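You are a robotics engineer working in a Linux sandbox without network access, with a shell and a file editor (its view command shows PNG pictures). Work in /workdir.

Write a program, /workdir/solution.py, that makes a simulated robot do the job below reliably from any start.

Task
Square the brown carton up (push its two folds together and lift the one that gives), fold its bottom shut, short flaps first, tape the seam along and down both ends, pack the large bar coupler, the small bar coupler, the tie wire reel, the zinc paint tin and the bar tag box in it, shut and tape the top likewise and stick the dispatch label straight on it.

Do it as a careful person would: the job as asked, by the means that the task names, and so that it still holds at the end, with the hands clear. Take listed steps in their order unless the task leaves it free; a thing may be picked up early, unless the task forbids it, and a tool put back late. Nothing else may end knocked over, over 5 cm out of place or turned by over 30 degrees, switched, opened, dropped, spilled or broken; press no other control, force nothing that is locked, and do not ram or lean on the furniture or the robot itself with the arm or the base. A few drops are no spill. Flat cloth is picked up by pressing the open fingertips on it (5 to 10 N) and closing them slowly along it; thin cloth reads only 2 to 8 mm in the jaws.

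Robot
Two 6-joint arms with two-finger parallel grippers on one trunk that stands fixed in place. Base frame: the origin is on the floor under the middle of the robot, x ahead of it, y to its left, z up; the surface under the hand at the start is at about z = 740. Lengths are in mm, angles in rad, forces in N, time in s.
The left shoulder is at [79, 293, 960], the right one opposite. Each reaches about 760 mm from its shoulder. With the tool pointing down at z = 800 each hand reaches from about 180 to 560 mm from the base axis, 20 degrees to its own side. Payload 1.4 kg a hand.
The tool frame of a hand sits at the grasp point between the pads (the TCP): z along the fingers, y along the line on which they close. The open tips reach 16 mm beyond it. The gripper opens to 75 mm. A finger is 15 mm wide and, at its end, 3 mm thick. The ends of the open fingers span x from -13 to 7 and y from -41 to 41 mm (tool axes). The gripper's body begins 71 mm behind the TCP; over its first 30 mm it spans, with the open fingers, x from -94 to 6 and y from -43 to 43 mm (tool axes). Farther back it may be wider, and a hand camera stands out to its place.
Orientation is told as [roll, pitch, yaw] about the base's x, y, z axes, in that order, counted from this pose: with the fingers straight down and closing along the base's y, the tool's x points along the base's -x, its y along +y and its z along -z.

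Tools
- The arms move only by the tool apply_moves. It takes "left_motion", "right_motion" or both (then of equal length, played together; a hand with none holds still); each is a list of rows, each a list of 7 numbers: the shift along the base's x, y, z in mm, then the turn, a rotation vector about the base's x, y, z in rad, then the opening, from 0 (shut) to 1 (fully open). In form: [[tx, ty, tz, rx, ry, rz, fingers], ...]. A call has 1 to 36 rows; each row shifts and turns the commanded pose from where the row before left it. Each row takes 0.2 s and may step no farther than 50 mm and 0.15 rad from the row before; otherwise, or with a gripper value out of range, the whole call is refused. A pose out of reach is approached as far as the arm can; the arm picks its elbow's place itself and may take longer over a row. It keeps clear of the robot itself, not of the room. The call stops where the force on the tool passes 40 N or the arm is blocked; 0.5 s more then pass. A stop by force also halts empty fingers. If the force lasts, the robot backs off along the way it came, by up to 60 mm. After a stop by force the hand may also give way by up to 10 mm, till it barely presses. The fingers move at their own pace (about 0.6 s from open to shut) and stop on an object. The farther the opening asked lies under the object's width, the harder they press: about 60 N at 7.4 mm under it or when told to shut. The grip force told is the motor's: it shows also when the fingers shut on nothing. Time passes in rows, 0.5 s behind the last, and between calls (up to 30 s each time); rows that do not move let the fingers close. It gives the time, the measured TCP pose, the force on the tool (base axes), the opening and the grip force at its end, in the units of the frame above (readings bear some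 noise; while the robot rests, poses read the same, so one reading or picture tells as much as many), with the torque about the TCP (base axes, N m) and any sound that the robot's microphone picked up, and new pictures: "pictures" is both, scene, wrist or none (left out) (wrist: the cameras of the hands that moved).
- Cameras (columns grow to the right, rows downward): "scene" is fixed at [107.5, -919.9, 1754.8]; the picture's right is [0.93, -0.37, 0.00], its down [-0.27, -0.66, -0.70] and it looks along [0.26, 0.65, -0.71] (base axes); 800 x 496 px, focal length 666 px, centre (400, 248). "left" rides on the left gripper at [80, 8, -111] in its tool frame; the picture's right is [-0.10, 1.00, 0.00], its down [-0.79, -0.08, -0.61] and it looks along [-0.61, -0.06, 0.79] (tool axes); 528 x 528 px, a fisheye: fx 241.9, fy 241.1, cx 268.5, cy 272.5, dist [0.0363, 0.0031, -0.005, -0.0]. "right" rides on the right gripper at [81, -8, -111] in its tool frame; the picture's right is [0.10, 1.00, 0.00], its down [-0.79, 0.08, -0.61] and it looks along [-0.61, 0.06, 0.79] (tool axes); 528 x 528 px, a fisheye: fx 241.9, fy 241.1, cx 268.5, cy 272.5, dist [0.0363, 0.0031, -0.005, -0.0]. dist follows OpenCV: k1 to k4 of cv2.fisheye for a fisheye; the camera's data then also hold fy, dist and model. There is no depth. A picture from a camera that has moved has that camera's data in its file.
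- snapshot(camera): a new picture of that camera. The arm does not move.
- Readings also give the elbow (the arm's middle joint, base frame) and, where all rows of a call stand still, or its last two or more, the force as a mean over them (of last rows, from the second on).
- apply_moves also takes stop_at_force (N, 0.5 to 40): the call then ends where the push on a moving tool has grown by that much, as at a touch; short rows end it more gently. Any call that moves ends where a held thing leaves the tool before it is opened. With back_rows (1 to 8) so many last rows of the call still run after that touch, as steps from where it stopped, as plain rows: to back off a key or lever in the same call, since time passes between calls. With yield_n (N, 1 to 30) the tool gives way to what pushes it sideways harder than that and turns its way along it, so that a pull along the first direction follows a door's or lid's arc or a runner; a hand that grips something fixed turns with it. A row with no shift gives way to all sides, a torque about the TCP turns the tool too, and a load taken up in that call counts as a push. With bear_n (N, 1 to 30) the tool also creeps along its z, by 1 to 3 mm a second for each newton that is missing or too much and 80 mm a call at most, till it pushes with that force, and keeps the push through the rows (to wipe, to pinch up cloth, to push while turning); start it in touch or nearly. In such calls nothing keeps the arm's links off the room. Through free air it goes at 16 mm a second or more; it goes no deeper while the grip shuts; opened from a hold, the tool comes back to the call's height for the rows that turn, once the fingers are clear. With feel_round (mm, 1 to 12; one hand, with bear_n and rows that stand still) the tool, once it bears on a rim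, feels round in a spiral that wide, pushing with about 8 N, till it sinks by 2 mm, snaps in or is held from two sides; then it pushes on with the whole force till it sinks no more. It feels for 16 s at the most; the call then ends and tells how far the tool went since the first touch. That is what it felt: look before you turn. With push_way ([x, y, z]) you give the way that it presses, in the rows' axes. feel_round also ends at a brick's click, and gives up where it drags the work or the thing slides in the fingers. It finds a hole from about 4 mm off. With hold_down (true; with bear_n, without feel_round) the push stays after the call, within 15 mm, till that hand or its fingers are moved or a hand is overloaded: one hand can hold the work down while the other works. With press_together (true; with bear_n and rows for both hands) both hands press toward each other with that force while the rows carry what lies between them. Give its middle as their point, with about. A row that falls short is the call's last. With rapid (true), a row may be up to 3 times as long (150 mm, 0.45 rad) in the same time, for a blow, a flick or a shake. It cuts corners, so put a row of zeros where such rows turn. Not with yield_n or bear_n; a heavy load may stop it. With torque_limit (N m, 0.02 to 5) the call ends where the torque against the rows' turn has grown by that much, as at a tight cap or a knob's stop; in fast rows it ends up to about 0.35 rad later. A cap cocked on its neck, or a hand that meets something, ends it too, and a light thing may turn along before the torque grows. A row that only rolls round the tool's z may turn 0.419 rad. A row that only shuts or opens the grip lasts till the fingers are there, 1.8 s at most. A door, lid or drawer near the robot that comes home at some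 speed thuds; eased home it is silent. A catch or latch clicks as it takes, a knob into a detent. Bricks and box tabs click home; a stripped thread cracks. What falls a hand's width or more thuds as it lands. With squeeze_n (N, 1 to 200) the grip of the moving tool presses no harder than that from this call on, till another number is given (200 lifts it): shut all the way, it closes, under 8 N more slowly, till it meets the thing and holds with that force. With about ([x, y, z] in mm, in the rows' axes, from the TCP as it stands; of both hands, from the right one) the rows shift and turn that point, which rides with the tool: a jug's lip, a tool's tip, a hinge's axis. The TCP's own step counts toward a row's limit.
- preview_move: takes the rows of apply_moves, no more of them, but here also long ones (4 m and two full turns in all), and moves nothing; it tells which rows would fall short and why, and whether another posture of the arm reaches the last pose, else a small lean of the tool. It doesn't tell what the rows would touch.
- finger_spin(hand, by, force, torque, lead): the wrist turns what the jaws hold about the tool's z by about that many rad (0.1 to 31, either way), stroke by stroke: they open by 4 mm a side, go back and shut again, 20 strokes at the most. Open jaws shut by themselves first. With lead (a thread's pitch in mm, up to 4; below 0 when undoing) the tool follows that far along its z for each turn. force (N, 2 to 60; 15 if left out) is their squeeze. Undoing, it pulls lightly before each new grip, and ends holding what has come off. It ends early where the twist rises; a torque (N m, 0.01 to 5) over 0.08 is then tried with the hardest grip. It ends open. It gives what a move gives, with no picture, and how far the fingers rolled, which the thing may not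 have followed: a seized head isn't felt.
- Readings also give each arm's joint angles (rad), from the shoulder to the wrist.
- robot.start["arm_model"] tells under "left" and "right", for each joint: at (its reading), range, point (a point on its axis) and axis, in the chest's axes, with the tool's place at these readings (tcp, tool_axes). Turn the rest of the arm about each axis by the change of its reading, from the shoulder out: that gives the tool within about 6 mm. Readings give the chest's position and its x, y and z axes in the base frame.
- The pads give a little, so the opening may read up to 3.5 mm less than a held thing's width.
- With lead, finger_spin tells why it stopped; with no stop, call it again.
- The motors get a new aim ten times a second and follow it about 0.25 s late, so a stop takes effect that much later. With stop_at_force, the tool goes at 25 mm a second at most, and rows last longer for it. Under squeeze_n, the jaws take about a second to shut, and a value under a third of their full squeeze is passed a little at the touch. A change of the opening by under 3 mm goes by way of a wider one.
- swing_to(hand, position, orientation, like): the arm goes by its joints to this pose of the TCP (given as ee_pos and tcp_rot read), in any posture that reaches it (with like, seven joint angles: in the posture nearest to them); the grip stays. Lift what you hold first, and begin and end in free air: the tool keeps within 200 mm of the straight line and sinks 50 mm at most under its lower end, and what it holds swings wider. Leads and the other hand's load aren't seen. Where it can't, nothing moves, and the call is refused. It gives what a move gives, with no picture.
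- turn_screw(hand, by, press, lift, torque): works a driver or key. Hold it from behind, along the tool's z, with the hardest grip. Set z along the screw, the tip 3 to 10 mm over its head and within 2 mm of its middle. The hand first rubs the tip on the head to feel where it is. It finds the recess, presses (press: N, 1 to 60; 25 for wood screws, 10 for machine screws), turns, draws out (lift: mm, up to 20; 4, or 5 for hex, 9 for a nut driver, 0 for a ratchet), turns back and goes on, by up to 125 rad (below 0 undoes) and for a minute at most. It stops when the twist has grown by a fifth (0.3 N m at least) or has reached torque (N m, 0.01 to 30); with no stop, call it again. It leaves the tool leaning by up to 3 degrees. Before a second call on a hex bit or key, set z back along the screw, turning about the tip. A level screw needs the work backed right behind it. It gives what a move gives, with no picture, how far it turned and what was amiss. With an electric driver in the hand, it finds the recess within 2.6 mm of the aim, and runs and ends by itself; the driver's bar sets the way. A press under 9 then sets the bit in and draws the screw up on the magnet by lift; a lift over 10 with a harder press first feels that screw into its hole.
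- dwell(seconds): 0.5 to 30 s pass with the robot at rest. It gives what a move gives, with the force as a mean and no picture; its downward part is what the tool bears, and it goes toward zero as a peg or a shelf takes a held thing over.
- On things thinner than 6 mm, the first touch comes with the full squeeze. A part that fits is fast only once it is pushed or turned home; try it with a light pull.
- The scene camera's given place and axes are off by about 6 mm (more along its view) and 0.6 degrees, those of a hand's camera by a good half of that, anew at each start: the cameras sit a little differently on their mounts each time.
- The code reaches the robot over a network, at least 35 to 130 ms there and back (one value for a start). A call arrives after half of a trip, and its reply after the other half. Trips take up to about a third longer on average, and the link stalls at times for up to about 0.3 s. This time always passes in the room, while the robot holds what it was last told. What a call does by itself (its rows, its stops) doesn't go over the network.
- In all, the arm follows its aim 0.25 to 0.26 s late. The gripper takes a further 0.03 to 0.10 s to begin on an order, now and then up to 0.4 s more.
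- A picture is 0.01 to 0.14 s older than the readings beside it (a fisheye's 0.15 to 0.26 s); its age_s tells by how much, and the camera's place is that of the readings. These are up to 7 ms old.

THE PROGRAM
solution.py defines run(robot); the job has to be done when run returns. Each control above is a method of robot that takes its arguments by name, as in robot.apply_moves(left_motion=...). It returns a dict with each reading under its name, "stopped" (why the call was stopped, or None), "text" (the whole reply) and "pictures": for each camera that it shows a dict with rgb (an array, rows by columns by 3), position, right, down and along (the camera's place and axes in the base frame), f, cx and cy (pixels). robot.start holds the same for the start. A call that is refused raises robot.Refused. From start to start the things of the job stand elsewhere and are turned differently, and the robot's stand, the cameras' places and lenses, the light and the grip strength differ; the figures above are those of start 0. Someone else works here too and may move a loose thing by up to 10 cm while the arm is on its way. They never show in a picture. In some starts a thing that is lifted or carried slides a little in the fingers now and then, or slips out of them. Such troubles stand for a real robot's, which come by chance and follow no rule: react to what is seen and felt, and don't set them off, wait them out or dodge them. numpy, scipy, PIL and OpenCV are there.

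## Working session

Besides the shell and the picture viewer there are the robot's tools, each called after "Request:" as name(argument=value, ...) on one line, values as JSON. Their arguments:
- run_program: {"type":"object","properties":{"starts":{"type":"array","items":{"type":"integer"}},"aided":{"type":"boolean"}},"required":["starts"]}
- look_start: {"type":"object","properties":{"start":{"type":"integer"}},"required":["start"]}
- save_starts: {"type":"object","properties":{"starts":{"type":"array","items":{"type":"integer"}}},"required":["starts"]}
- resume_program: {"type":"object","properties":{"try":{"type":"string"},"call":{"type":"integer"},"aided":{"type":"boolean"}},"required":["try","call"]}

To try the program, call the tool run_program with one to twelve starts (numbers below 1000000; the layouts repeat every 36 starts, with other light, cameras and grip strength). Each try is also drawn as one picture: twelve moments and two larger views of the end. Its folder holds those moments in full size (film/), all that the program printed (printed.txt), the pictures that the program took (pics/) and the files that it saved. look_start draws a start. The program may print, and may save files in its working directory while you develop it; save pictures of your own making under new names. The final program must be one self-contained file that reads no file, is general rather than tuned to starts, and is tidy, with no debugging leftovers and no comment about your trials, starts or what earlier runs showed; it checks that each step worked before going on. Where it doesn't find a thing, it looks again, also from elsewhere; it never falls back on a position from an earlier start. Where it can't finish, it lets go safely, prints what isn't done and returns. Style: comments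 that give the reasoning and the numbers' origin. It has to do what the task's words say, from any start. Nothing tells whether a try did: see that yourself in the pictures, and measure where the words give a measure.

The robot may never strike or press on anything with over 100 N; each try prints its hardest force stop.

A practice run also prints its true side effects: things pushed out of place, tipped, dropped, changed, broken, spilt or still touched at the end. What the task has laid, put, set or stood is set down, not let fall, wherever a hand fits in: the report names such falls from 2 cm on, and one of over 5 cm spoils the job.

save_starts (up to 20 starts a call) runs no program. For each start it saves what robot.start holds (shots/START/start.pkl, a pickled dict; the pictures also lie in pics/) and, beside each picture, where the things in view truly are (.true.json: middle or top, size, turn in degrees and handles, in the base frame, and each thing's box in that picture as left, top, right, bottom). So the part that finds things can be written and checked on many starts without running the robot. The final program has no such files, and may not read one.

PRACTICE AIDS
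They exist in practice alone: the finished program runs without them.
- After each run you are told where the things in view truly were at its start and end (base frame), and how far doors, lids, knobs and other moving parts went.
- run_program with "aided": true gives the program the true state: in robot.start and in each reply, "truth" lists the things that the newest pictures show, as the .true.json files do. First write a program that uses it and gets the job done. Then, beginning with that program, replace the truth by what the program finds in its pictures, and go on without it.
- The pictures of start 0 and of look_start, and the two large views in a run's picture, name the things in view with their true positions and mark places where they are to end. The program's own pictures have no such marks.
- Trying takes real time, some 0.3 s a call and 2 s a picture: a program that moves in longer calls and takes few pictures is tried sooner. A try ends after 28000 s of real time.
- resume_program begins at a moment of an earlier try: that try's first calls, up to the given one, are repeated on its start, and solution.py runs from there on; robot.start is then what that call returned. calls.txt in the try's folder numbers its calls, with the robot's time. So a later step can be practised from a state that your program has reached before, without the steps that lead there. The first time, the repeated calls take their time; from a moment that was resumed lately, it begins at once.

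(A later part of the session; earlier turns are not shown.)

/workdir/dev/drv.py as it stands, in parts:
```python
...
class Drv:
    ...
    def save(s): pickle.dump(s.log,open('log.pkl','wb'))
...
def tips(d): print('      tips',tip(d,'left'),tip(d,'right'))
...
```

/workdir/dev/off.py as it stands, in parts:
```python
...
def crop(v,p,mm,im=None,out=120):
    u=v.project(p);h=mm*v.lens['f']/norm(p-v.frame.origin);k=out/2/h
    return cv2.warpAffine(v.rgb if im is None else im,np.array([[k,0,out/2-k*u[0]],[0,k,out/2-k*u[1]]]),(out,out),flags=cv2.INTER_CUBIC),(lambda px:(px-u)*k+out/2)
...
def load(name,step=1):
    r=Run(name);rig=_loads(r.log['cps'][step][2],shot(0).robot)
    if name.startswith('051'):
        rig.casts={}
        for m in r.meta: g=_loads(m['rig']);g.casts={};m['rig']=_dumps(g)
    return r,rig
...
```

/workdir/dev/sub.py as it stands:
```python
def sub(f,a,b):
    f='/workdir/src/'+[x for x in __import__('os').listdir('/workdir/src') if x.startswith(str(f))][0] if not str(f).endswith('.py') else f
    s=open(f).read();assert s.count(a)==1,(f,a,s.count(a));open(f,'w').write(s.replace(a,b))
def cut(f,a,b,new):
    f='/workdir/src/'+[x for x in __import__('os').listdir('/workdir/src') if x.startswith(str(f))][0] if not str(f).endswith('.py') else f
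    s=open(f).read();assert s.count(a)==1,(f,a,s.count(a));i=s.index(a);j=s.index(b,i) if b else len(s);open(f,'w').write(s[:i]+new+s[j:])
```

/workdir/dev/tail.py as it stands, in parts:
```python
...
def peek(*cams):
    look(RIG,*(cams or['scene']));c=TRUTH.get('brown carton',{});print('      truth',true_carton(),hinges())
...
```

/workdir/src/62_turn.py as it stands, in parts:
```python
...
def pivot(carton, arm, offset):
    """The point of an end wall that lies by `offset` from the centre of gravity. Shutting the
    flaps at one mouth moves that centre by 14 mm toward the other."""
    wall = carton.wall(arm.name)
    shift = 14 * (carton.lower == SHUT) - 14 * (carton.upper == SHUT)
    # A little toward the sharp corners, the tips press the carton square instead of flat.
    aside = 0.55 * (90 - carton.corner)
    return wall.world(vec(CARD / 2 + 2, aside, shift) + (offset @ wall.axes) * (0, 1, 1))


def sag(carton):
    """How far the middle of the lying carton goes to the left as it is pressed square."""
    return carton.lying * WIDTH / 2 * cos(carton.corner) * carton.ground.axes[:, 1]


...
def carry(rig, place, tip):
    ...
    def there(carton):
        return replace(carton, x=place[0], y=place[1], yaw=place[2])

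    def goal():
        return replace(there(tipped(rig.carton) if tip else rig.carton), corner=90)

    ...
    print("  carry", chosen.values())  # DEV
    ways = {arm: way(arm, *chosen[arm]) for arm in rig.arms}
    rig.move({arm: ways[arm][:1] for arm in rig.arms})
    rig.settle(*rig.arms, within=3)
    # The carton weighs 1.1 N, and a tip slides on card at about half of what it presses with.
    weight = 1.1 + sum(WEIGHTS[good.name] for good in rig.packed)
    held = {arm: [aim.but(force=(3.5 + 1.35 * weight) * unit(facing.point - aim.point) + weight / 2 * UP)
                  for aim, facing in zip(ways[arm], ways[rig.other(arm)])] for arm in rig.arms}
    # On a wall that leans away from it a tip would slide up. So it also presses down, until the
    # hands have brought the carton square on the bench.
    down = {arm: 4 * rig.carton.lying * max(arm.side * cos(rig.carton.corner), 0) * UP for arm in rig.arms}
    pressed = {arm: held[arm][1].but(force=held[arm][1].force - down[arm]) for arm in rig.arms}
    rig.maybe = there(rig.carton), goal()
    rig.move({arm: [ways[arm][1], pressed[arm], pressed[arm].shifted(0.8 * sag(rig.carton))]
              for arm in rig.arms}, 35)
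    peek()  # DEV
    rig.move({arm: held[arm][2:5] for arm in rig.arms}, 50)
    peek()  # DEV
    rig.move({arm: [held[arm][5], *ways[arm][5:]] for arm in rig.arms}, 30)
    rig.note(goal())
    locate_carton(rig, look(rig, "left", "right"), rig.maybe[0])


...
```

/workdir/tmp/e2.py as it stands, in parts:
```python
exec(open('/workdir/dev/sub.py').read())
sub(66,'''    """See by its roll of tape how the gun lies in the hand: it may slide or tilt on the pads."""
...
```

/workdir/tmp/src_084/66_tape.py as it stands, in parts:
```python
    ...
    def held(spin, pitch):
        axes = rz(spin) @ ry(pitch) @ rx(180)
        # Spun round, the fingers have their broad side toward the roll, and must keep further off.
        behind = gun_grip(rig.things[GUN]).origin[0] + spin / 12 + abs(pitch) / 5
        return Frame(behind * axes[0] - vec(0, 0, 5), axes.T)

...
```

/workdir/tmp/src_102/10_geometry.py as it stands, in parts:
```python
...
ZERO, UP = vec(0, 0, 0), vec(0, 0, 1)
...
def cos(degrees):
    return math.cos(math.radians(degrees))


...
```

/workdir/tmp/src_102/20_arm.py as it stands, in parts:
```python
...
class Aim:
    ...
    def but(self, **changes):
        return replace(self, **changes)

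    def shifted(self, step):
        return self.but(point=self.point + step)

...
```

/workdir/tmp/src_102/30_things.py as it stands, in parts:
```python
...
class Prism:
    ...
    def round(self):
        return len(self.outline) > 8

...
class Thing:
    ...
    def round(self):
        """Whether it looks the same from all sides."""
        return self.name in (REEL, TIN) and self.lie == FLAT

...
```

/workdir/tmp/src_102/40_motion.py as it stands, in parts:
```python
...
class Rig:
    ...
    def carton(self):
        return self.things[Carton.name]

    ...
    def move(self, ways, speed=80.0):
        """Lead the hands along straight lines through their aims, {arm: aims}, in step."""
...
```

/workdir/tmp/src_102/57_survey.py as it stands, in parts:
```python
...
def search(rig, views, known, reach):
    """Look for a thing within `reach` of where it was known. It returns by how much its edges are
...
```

```bash
cd /workdir; for s in 12 101 120 104 29 117; do echo "--- $s"; sed -n '/== 2/,$p' runs/103_start$s/out.txt | cut -c1-210; done
```

```text
--- 12
== 2 stand it with its bottom up call 64 t 115.4 pics 37 cpu 29 wall 287
  place 10 0,440,-137,6
  swing 0,-72,0
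  match 0.93 0.92 442 436,-236,0,71,0,0
  carry dict_values([(60, 60, 25, -180), (90, 70, 5, -90)])
      truth 355,-196,0,8 bbf=0 fbf=0 lbf=0 rbf=2 btf=0 ftf=0 ltf=0 rtf=-0 bw=110 lw=70 rw=70
      truth 397,-107,36,90 bbf=0 fbf=0 lbf=1 rbf=1 btf=0 ftf=0 ltf=0 rtf=-0 bw=116 lw=64 rw=64
  match 0.93 0.85 454 406,-141,36,63,-2,0
  match 0.53 0.19 416 466,-127,34,92,0,0
== 3 fold the bottom in call 77 t 138.8 pics 45 cpu 35 wall 335
--- 101
== 2 stand it with its bottom up call 88 t 157.0 pics 44 cpu 43 wall 322
  place 10 8,455,-137,6
  swing 0,-82,0
  match 0.95 0.74 458 478,-243,-1,73,0,0
  carry dict_values([(60, 60, 25, -180), (80, 70, 5, -60)])
      truth 555,-201,2,5 bbf=0 fbf=0 lbf=2 rbf=2 btf=0 ftf=0 ltf=0 rtf=0 bw=106 lw=74 rw=74
      truth 438,-115,10,97 bbf=0 fbf=0 lbf=3 rbf=4 btf=0 ftf=0 ltf=0 rtf=0 bw=107 lw=73 rw=73
  match 0.93 0.78 476 459,-137,11,71,2,4
  match 0.62 0.22 418 508,-108,9,98,0,0
== 3 fold the bottom in call 102 t 181.6 pics 52 cpu 50 wall 365
--- 120
== 2 stand it with its bottom up call 64 t 110.2 pics 37 cpu 28 wall 273
  place 10 0,440,-137,6
  swing 0,-69,0
  match 0.96 0.96 425 436,-232,-1,74,0,0
  carry dict_values([(70, 60, 25, 60), (70, 70, 15, -90)])
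      truth 354,-205,1,0 bbf=0 fbf=0 lbf=3 rbf=4 btf=0? ftf=0? ltf=0 rtf=-0 bw=96 lw=84 rw=84
      truth 431,-125,6,93 bbf=0 fbf=0 lbf=4 rbf=6 btf=0? ftf=0? ltf=0 rtf=-0 bw=96 lw=84 rw=84
  match 0.93 0.91 545 438,-135,5,84,0,0
  match 0.64 0.33 427 486,-120,5,97,0,0
== 3 fold the bottom in call 77 t 132.0 pics 45 cpu 35 wall 320
--- 104
== 2 stand it with its bottom up call 76 t 126.8 pics 38 cpu 28 wall 291
  place 10 0,440,-137,6
  swing 0,0,0
  match 0.93 0.78 412 387,-77,10,74,0,0
  carry dict_values([(70, 60, 15, 30), (70, 70, 35, -120)])
      truth 301,-71,11,0 bbf=0 fbf=0 lbf=3 rbf=1 btf=0? ftf=0? ltf=0 rtf=-0 bw=93 lw=87 rw=87
      truth 432,-131,7,98 bbf=0 fbf=0 lbf=3 rbf=2 btf=0? ftf=0? ltf=0 rtf=-0 bw=94 lw=86 rw=86
  match 0.91 0.88 520 437,-139,6,86,0,0
  match 0.69 0.29 428 488,-151,6,80,0,0
== 3 fold the bottom in call 89 t 148.1 pics 46 cpu 34 wall 331
--- 29
== 2 stand it with its bottom up call 106 t 193.0 pics 54 cpu 58 wall 402
  place 10 0,440,-137,6
  swing 0,-52,0
  match 0.94 0.83 452 485,-215,2,72,0,0
  carry dict_values([(60, 60, 15, 30), (80, 70, 5, -60)])
      truth 560,-188,2,0 bbf=0 fbf=0 lbf=3 rbf=2 btf=0? ftf=0? ltf=0 rtf=-0 bw=92 lw=88 rw=88
      truth 425,-134,4,89 bbf=0 fbf=0 lbf=3 rbf=4 btf=0? ftf=0? ltf=0 rtf=-0 bw=92 lw=88 rw=88
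  match 0.94 0.78 493 437,-139,4,92,0,2
  match 0.61 0.11 332 433,-161,35,91,0,0
== 3 fold the bottom in call 119 t 214.8 pics 62 cpu 64 wall 442
--- 117
== 2 stand it with its bottom up call 64 t 110.3 pics 37 cpu 26 wall 278
  place 10 0,440,-137,6
  swing 0,-41,0
  match 0.95 0.96 406 460,-201,5,75,0,0
  carry dict_values([(60, 60, 15, 30), (70, 70, 15, -90)])
      truth 376,-185,5,0 bbf=0 fbf=0 lbf=4 rbf=2 btf=0 ftf=0? ltf=0 rtf=-0 bw=93 lw=87 rw=87
      truth 435,-134,5,93 bbf=0 fbf=0 lbf=4 rbf=2 btf=0 ftf=1 ltf=0 rtf=-0 bw=93 lw=87 rw=87
  match 0.95 0.89 351 435,-136,5,85,2,0
  match 0.72 0.17 266 401,-130,-5,89,0,0
== 3 fold the bottom in call 77 t 132.7 pics 45 cpu 32 wall 327
```

View /workdir/runs/103_start12/film.png

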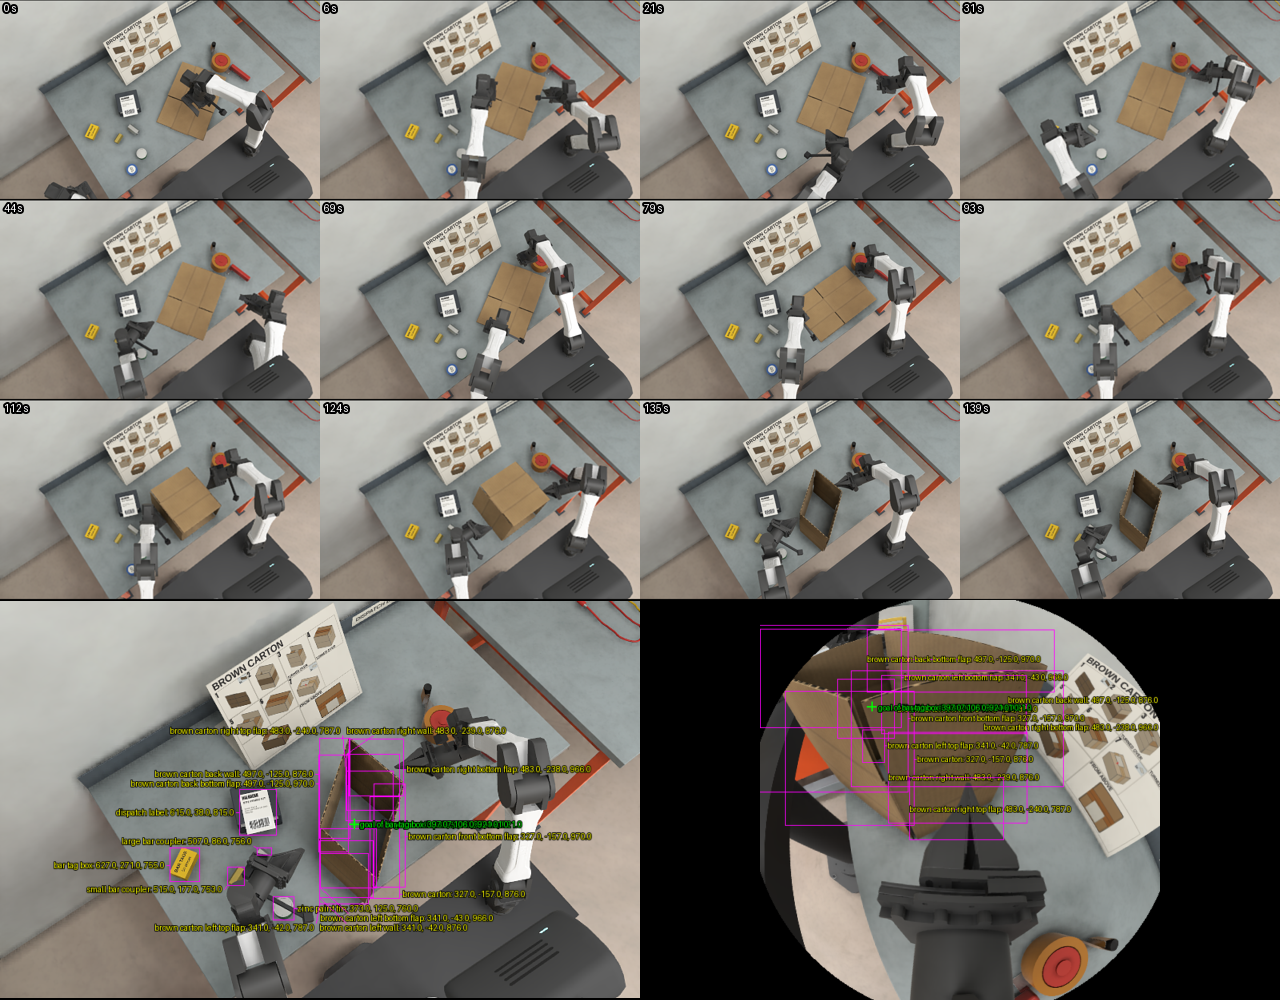

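```bash
cd /workdir; cat > tmp/c1.py <<'EOF'
import glob,re,collections
rows=[]
for f in glob.glob('runs/*/out.txt'):
    n=int(f.split('/')[1].split('_')[0])
    if n<70: continue
    s=open(f).read()
    m=re.search(r'== 2 stand.*?(?=== 3|\Z)',s,re.S)
    if not m: continue
    t=m.group(0)
    c=re.search(r'match \S+ \S+ \d+ (\S+)\n(?:.*\n)*?  carry dict_values\(\[(\(.*?\)), (\(.*?\))\]\)\n((?:.*\n)*)',t)
    if not c: continue
    pre=re.findall(r'match \S+ \S+ \d+ (\S+)',t[:t.index('carry dict')])[-1].split(',')
    after=re.search(r'match (\S+) \S+ \d+ (\S+)',c.group(4))
    if not after or len(pre)<4: continue
    a=after.group(2).split(',')
    if len(a)<4: continue
    rows.append((eval(c.group(2)),eval(c.group(3)),int(pre[3]),int(a[3]),int(a[2]),float(after.group(1)),f.split('/')[1],pre[:3]))
for r in sorted(rows,key=lambda r:(r[0][3],r[0][2],r[0][0])): print(*r)
EOF
python3 tmp/c1.py | cut -c1-120 | awk '{$1=$1};1' | tr -d " '" | tail -130; grep -n "def pointing" -A8 src/*.py; grep -n "def headroom" -A10 src/*.py; grep -n "^TIP" src/*.py
```

```text
(60,60,15,-180)(70,70,15,-60)749240.94097_start62[450,-170,2]
(60,60,15,-180)(80,70,5,-60)749430.93089_start28[522,-180,3]
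(60,60,15,-180)(70,70,15,-90)729240.93091_start40[463,-180,1]
(60,60,15,-180)(70,70,5,-60)759730.94091_start52[510,-185,1]
(60,60,15,-180)(70,70,15,-90)769350.93097_start1034[449,-171,2]
(70,60,15,-180)(70,70,25,-90)737670.91092_start53[410,-76,2]
(70,60,15,-180)(80,70,25,-90)749540.93092_start56[420,-25,9]
(70,60,15,-180)(70,70,25,-90)729130.92088_start17[406,-80,1]
(80,60,15,-180)(70,70,15,-90)739150.93097_start70[469,-24,1]
(80,60,15,-180)(70,70,25,-60)719330.93088_start20[421,-5,7]
(80,60,15,-180)(70,70,5,-60)719330.93082_start13[506,-59,-5]
(80,60,15,-180)(70,70,15,-90)728260.92089_start34[466,-27,1]
(60,60,25,-180)(90,70,5,-90)7163360.93103_start12[436,-236,0]
(60,60,25,-180)(80,70,5,-60)7371110.93103_start101[478,-243,-1]
(70,60,25,-180)(70,70,15,-90)7382120.86091_start45[462,-206,5]
(70,70,25,-180)(80,70,25,0)748230.94097_start69[350,-113,2]
(70,70,25,-180)(80,70,25,0)758140.93082_start1[357,-181,1]
(70,70,25,-180)(70,70,15,-90)738850.94084_start7[410,-225,-8]
(70,70,25,-180)(100,70,5,-90)7183180.87084_start9[449,-177,8]
(70,70,25,-180)(70,70,15,-60)727770.93082_start0[417,-165,1]
(70,70,25,-180)(100,70,5,-60)749440.93088_start26[448,-154,7]
(70,70,25,-180)(70,70,5,-60)748560.94089_start16[518,-181,1]
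(70,70,25,-180)(70,70,15,-90)718390.86088_start25[449,-188,-17]
(70,70,25,-180)(70,70,15,-60)727970.91084_start5[399,-185,-2]
(70,70,25,-180)(70,70,15,-90)758760.93088_start22[388,-165,-5]
(70,70,25,-180)(70,70,25,0)7282160.87082_start12[412,-157,13]
(70,70,25,-180)(90,70,5,-90)727480.93082_start4[461,-185,-0]
(70,60,25,-180)(70,70,15,-90)749240.94091_start43[408,-229,-7]
(70,70,25,-180)(70,70,15,-30)739730.92082_start11[372,-102,-3]
(70,70,25,-180)(70,70,15,-90)769440.93097_start71[455,-32,6]
(70,70,25,-180)(70,70,15,-60)739450.93089_start2[410,-181,-1]
(70,60,25,-180)(70,70,15,-90)759060.94092_start61[449,-180,-19]
(70,60,25,-180)(90,70,5,-60)729540.95103_start115[411,-227,-8]
(70,70,25,-180)(70,70,15,-90)758860.92089_start35[457,-32,8]
(70,70,25,-180)(70,70,15,-30)728940.92084_start0[413,-164,2]
(70,70,25,-180)(70,70,35,-120)7283170.77089_start33[348,-116,2]
(70,70,25,-180)(70,70,15,-60)739350.93082_start2[408,-184,-2]
(70,70,25,-180)(70,70,15,-60)7273100.94088_start24[457,-153,6]
(80,70,25,-180)(70,70,15,-90)729440.93092_start59[392,-137,-8]
(80,70,25,-180)(70,70,15,-60)729520.93089_start23[389,-147,-8]
(70,70,25,-150)(70,70,15,-60)759640.94092_start60[454,-171,5]
(70,70,25,-150)(80,70,5,-60)7293-10.67089_start29[481,-222,0]
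(70,70,25,-150)(70,70,15,-90)748170.93089_start30[440,-228,-4]
(70,70,25,-150)(90,70,5,-90)727690.93084_start12[436,-238,-1]
(70,70,25,-150)(80,70,25,-120)7481120.87082_start9[446,-175,11]
(80,70,25,-150)(70,70,15,-90)739040.94092_start58[386,-166,-5]
(80,60,15,0)(70,70,15,-90)749340.95089_start27[503,-29,-1]
(80,60,15,0)(70,70,15,-90)738930.94097_start63[509,-29,-2]
(60,60,15,30)(80,70,5,-60)729240.94103_start29[485,-215,2]
(60,50,15,30)(70,70,15,-90)757480.93092_start48[440,-235,-0]
(60,50,15,30)(80,70,5,-60)758270.94097_start1001[485,-217,1]
(60,50,15,30)(70,70,15,-90)748070.95097_start66[441,-235,-3]
(60,60,15,30)(70,70,15,-90)758550.95103_start117[460,-201,5]
(70,60,15,30)(90,70,5,-90)728380.93084_start10[415,-131,-0]
(70,60,15,30)(70,70,35,-120)748660.91103_start104[387,-77,10]
(70,60,15,30)(70,70,15,-90)758350.93097_start55[457,-125,2]
(70,60,15,30)(70,70,5,-60)718940.95092_start49[516,-56,-9]
(70,60,15,30)(70,70,15,-90)698650.94082_start6[402,-71,-6]
(70,60,15,30)(70,70,5,-60)729140.95084_start13[510,-60,-7]
(70,60,15,30)(70,70,15,-90)748760.93103_start118[414,-126,1]
(70,60,15,30)(70,70,15,-90)758270.94097_start1054[420,-130,0]
(70,60,15,30)(70,70,15,-90)748160.94084_start4[462,-184,-1]
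(70,60,15,30)(90,70,5,-90)718180.93092_start57[457,-180,-1]
(70,60,15,30)(70,70,15,-90)738280.94097_start67[504,-1,8]
(70,60,15,30)(80,70,25,-120)758450.91097_start68[379,-82,7]
(70,60,15,30)(70,70,15,-30)738840.94091_start47[374,-76,-1]
(70,60,15,30)(70,70,5,-60)748950.94088_start16[516,-181,-1]
(70,60,15,30)(70,70,35,-120)738840.92103_start32[383,-76,11]
(70,60,15,30)(70,80,15,-120)737970.94088_start19[465,-130,1]
(70,60,15,30)(70,70,25,-90)738360.94091_start42[473,-96,12]
(70,60,15,30)(80,70,5,-60)728760.94088_start15[493,-166,-3]
(70,60,15,30)(90,70,5,-90)718060.93088_start21[456,-180,-1]
(70,60,15,30)(100,70,5,-60)759050.93084_start6[466,-79,13]
(70,60,15,30)(70,70,15,-90)738360.94091_start46[413,-132,-0]
(70,60,15,30)(80,70,5,-60)728950.93103_start121[512,-84,-0]
(70,60,15,30)(70,70,15,-90)738940.93089_start31[500,-2,7]
(70,60,15,30)(90,70,5,-60)728660.93082_start10[412,-133,-1]
(70,60,15,30)(80,70,5,-60)728650.94092_start51[494,-163,-3]
(80,60,15,30)(70,70,25,-30)708710.95103_start122[359,-75,-4]
(80,60,15,30)(70,70,25,0)737470.94091_start39[361,-76,-5]
(80,60,15,30)(70,70,15,-60)738850.94103_start119[369,-72,-4]
(80,60,15,30)(70,70,25,-120)748350.91082_start14[370,-75,-3]
(80,60,15,30)(70,70,15,-60)719430.93084_start11[378,-75,-3]
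(80,60,15,30)(70,70,25,-30)738350.93088_start14[368,-76,-2]
(80,60,15,30)(70,70,25,-120)708450.93092_start50[368,-75,-3]
(80,60,15,30)(70,70,15,-90)7277100.94084_start3[388,-34,-6]
(70,60,15,60)(70,70,15,-60)727650.93091_start41[404,-183,-2]
(70,60,15,60)(70,70,15,-60)727380.93082_start5[399,-184,-1]
(70,60,25,60)(70,70,15,-90)748450.93103_start120[436,-232,-1]
(70,70,25,120)(80,70,25,-120)758140.92084_start1[357,-202,-0]
(70,60,25,120)(70,70,25,30)726970.91091_start37[360,-207,1]
(70,70,25,120)(90,70,35,-120)7380130.81089_start32[392,-69,22]
src/10_geometry.py:69:def pointing(heading, dip, roll=0.0):
src/10_geometry.py-70-    """Tool axes with the fingers `dip` below level; at roll 0 the camera hangs under the hand."""
src/10_geometry.py-71-    return rz(heading) @ ry(dip - 90) @ DOWNWARD @ rz(roll)
src/10_geometry.py-72-
src/10_geometry.py-73-
src/10_geometry.py-74-@dataclass(frozen=True)
src/10_geometry.py-75-class Frame:
src/10_geometry.py-76-    """A place and three axes (as columns). Called with x, y and z, it gives that point."""
src/10_geometry.py-77-    origin: np.ndarray
src/20_arm.py:40:def headroom(axes, normal):
src/20_arm.py-41-    """How far the shut hand, apart from its pads, keeps from a plane that its tips touch."""
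src/20_arm.py-42-    balls = np.vstack([FINGERS[PAD_BALLS:, :4], HAND_BODY])
src/20_arm.py-43-    return ((balls[:, :3] - TIP) @ (normal @ axes) - balls[:, 3]).min() + 3
src/20_arm.py-44-
src/20_arm.py-45-
src/20_arm.py-46-@dataclass(frozen=True)
src/20_arm.py-47-class Aim:
src/20_arm.py-48-    """Where the point `at` of the tool is to be, and what the hand is to exert there."""
src/20_arm.py-49-    point: np.ndarray
src/20_arm.py-50-    axes: np.ndarray
src/20_arm.py:15:TIP = vec(-1, 0, 16)  # the middle of the fingers' ends, in the tool frame
```

```bash
cd /workdir; ls runs/102_start120/ runs/102_start120/film | head -40; python3 - <<'EOF'
from PIL import Image
import glob,json
ims=[]
for r in ['102_start120','101_start104','100_start101','103_start12','103_start101','103_start120']:
    fs=sorted(glob.glob(f'/workdir/runs/{r}/pics/*scene*.png'))
    print(r,[f.split('/')[-1][:3] for f in fs])
EOF
```

```text
runs/102_start120/:
calls.txt
film
film.png
pics
printed.txt
solution.py

runs/102_start120/film:
00_0s.png
01_12s.png
02_33s.png
03_63s.png
04_72s.png
05_87s.png
06_115s.png
07_132s.png
08_152s.png
09_170s.png
10_183s.png
11_196s.png
102_start120 ['000', '001', '019', '041', '046', '053', '057', '076', '081', '090', '098', '103', '108', '111', '118', '123', '128', '131', '138']
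101_start104 ['000', '001', '018', '041', '046', '053', '073', '092', '097', '107', '113', '117', '120', '129', '137', '141', '144', '155', '158', '161', '164', '167', '176', '179', '182', '185', '188', '193', '196', '199', '202', '205', '211', '214', '217', '220', '223', '228', '231', '234', '237', '240', '246', '249', '252', '255', '258']
100_start101 ['000', '001', '019', '041', '064', '071', '075', '082', '086', '104', '109', '118', '122', '131', '141', '146', '151', '154', '160', '165', '170', '173', '179']
103_start12 ['000', '001', '019', '042', '047', '054', '058', '077', '082', '085', '087', '091']
103_start101 ['000', '001', '019', '041', '064', '071', '075', '082', '086', '104', '109', '113', '115', '119']
103_start120 ['000', '001', '019', '041', '046', '053', '057', '076', '081', '084', '086', '090']
```

```bash
cd /workdir; python3 - <<'EOF'
import pickle
for r in ['103_start12','103_start101','103_start120','103_start29']:
    L=pickle.load(open(f'runs/{r}/log.pkl','rb'))
    c0=L['cps'][2][1]
    seen=set()
    print(r)
    for v in L['views']:
        if v['call']>c0 and v['call'] not in seen and v['camera']=='scene':
            seen.add(v['call']);T=v['truth']
            print(' ',v['call'],*[(k[:7],[round(x) for x in T[k]['centre']],round(T[k].get('now',0)),T[k]['call']) for k in ('brown carton','left wall','right wall','back wall','left bottom flap','left top flap')])
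EOF
sed -n '66,76p' runs/103_start12/calls.txt | cut -c1-400
```

```text
103_start12
  68 ('brown c', [442, -208, 742], 0, 68) ('left wa', [441, -113, 825], 72, 68) ('right w', [443, -356, 824], 72, 68) ('back wa', [442, -261, 907], 108, 68) ('left bo', [351, -113, 825], 0, 68) ('left to', [531, -112, 825], 0, 68)
  71 ('brown c', [442, -196, 758], 0, 71) ('left wa', [442, -92, 827], 70, 71) ('right w', [442, -334, 858], 70, 71) ('back wa', [442, -231, 927], 110, 71) ('left bo', [352, -93, 827], 0, 71) ('left to', [532, -92, 827], 0, 71)
  73 ('brown c', [327, -158, 876], 0, 73) ('left wa', [341, -43, 876], 64, 73) ('right w', [483, -241, 876], 64, 73) ('back wa', [497, -126, 876], 116, 73) ('left bo', [341, -44, 966], 1, 73) ('left to', [341, -43, 787], 0, 73)
  77 ('brown c', [327, -157, 876], 0, 77) ('left wa', [341, -42, 876], 64, 77) ('right w', [483, -239, 876], 64, 77) ('back wa', [497, -125, 876], 116, 77) ('left bo', [341, -43, 966], 1, 77) ('left to', [341, -42, 787], 0, 77)
103_start101
  92 ('brown c', [467, -219, 742], 0, 92) ('left wa', [468, -122, 826], 73, 92) ('right w', [466, -366, 825], 73, 92) ('back wa', [467, -268, 908], 107, 92) ('left bo', [378, -121, 826], 0, 92) ('left to', [558, -123, 826], 0, 92)
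  96 ('brown c', [468, -204, 753], 0, 96) ('left wa', [465, -98, 828], 74, 96) ('right w', [472, -340, 850], 74, 96) ('back wa', [469, -235, 924], 106, 96) ('left bo', [375, -103, 827], 2, 96) ('left to', [554, -95, 828], 0, 96)
  98 ('brown c', [353, -130, 905], 0, 98) ('left wa', [418, -20, 892], 73, 98) ('right w', [460, -260, 902], 73, 98) ('back wa', [524, -150, 888], 107, 97) ('left bo', [427, -17, 982], 3, 98) ('left to', [408, -25, 803], 0, 98)
  102 ('brown c', [362, -122, 876], 0, 102) ('left wa', [426, -16, 876], 70, 102) ('right w', [469, -256, 876], 70, 102) ('back wa', [524, -150, 888], 107, 97) ('left bo', [426, -17, 966], 2, 102) ('left to', [426, -16, 787], 0, 102)
103_start120
  68 ('brown c', [438, -207, 742], 0, 68) ('left wa', [439, -109, 826], 74, 68) ('right w', [438, -352, 825], 74, 68) ('back wa', [438, -254, 909], 106, 68) ('left bo', [349, -108, 826], 0, 68) ('left to', [528, -109, 826], 0, 68)
  71 ('brown c', [441, -203, 742], 0, 71) ('left wa', [440, -89, 828], 84, 71) ('right w', [442, -333, 829], 84, 71) ('back wa', [441, -219, 915], 96, 71) ('left bo', [350, -92, 828], 3, 71) ('left to', [529, -88, 828], 0, 71)
  73 ('brown c', [345, -134, 900], 0, 73) ('left wa', [421, -13, 900], 84, 73) ('right w', [444, -256, 892], 84, 73) ('back wa', [441, -219, 915], 96, 71) ('left bo', [425, -18, 990], 4, 73) ('left to', [416, -10, 811], 0, 73)
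  77 ('brown c', [352, -134, 876], 0, 77) ('left wa', [428, -13, 876], 84, 77) ('right w', [449, -256, 876], 84, 77) ('back wa', [441, -219, 915], 96, 71) ('left bo', [428, -15, 966], 2, 77) ('left to', [428, -13, 787], 0, 77)
103_start29
  110 ('brown c', [473, -190, 742], 0, 110) ('left wa', [470, -94, 825], 72, 110) ('right w', [479, -338, 824], 72, 110) ('back wa', [475, -241, 908], 108, 110) ('left bo', [380, -98, 825], 0, 110) ('left to', [560, -91, 825], 0, 110)
  113 ('brown c', [473, -191, 742], 0, 113) ('left wa', [469, -72, 829], 88, 113) ('right w', [478, -315, 829], 88, 113) ('back wa', [473, -196, 915], 92, 113) ('left bo', [379, -77, 829], 3, 113) ('left to', [559, -69, 829], 0, 113)
  115 ('brown c', [339, -140, 894], 0, 115) ('left wa', [419, -16, 897], 88, 115) ('right w', [434, -259, 893], 88, 115) ('back wa', [513, -134, 896], 92, 115) ('left bo', [418, -19, 987], 3, 115) ('left to', [420, -14, 807], 0, 115)
  119 ('brown c', [340, -146, 876], 0, 119) ('left wa', [419, -17, 876], 91, 119) ('right w', [436, -260, 876], 91, 119) ('back wa', [514, -131, 876], 89, 119) ('left bo', [419, -18, 966], 2, 119) ('left to', [419, -17, 787], 0, 119)
66 123.8 s snapshot
67 123.9 s snapshot
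68 124.0 s snapshot
69 125.6 s apply_moves
70 128.8 s apply_moves
71 128.9 s snapshot
72 134.7 s apply_moves
73 134.8 s snapshot
74 138.8 s apply_moves
75 138.9 s snapshot
76 138.9 s snapshot
```

```bash
cd /workdir; python3 - <<'EOF'
from PIL import Image
import glob
L=[('103_start12','082_scene'),('103_start12','085_scene'),('103_start120','084_scene'),('102_start120','081_scene'),('100_start101','109_scene'),('101_start104','097_scene')]
W=Image.new('RGB',(1500,900))
for i,(r,n) in enumerate(L):
    im=Image.open(f'runs/{r}/pics/{n}.png').crop((300,130,633,430)).resize((500,450),Image.LANCZOS)
    W.paste(im,(i%3*500,i//3*450))
W.save('tmp/a.png')
EOF
```

```text
(no output)
```

View /workdir/tmp/a.png

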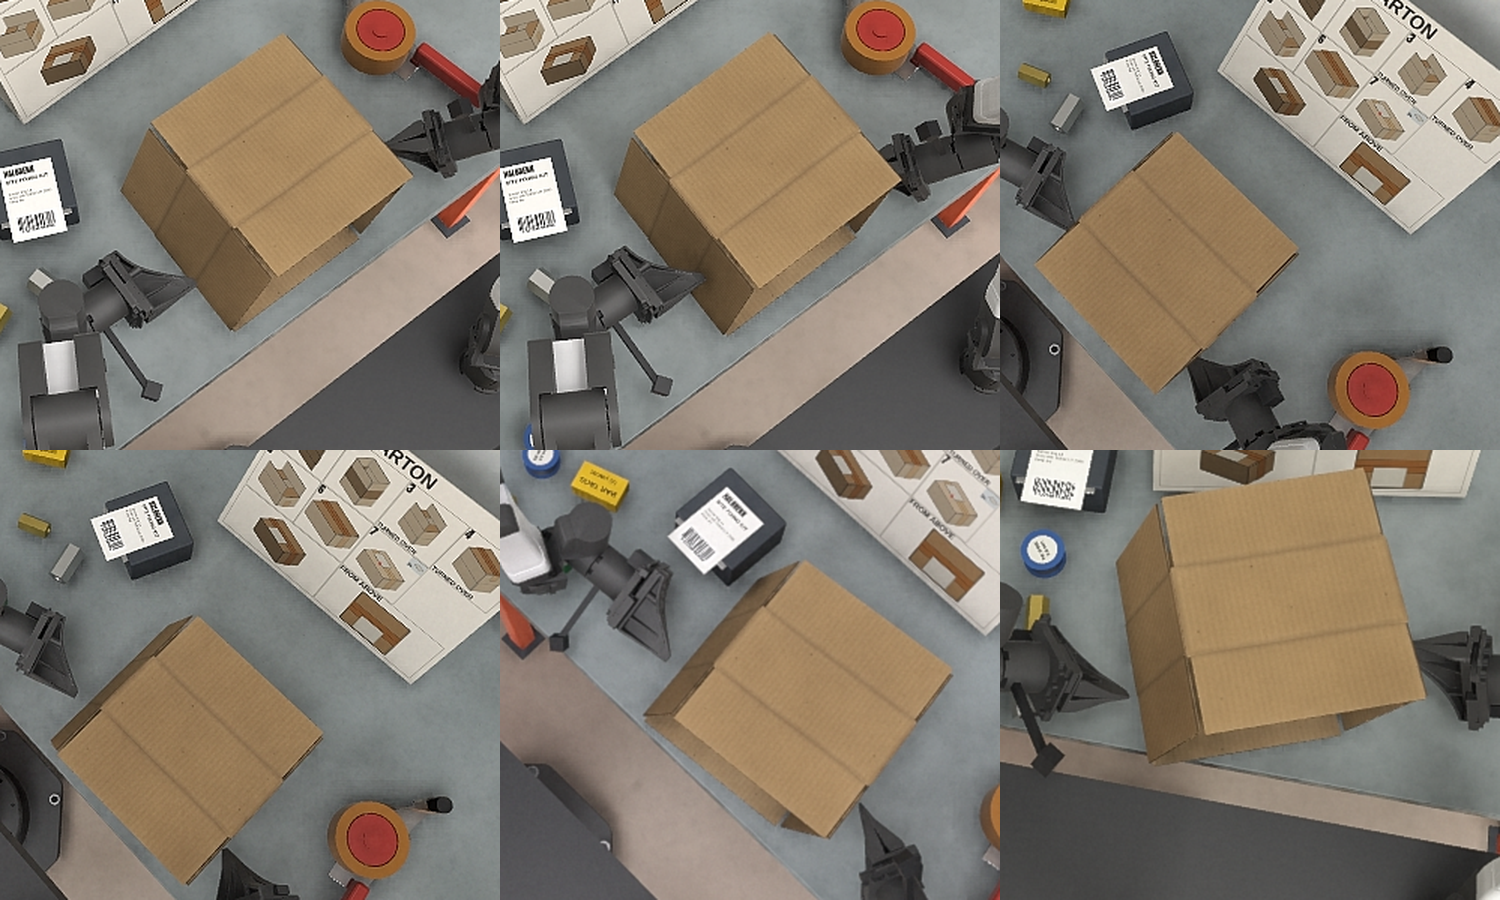

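```bash
cd /workdir; cat > tmp/e3.py <<'EOF'
exec(open('/workdir/dev/sub.py').read())
sub(62,"aside = 0.55 * (90 - carton.corner)","aside = (0.85 if carton.lying else 0.45) * (90 - carton.corner)")
cut(62,"    # On a wall that leans away from it a tip would slide up.","    peek()  # DEV\n    rig.move({arm: held[arm][2:5]",'''    # Under the full squeeze, leaning walls would slide on the tips. So it builds up while the hands
    # push the carton square, with its lower fold pressed on the bench.
    down = {arm: 4 * rig.carton.lying * max(arm.side * cos(rig.carton.corner), 0) * UP for arm in rig.arms}
    pressed = {arm: held[arm][1].but(force=held[arm][1].force - down[arm]) for arm in rig.arms}
    rig.maybe = there(rig.carton), goal()
    rig.move({arm: [ways[arm][1], pressed[arm].shifted(sag(rig.carton))] for arm in rig.arms}, 35)
''')
EOF
python3 tmp/e3.py; python3 dev/b.py -u 4; sed -n 240,256p src/40_motion.py
```

```text
            self.reset(arm, 0.0 if arm.load or (arm.aim.gap == 0 and arm.gap < 8) else arm.gap)
            arm.adrift = True
        return Setback(why)

    def move(self, ways, speed=80.0):
        """Lead the hands along straight lines through their aims, {arm: aims}, in step."""
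        last = {arm: arm.aim for arm in ways}
        samples = {arm: [] for arm in ways}
        for i in range(max(map(len, ways.values()))):
            goals = {arm: way[min(i, len(way) - 1)] for arm, way in ways.items()}
            # A turn counts as the way of a point 120 mm out, a change of force as the 5 mm
            # per N by which the arm gives.
            length = max(max(norm(goal.point - last[arm].tool(*goal.at)),
                             120 * norm(turn_between(last[arm].axes, goal.axes)),
                             5 * norm(goal.force - last[arm].force)) for arm, goal in goals.items())
            count = max(1, math.ceil(length / (speed * ROW_TIME)))
            for arm, goal in goals.items():
```

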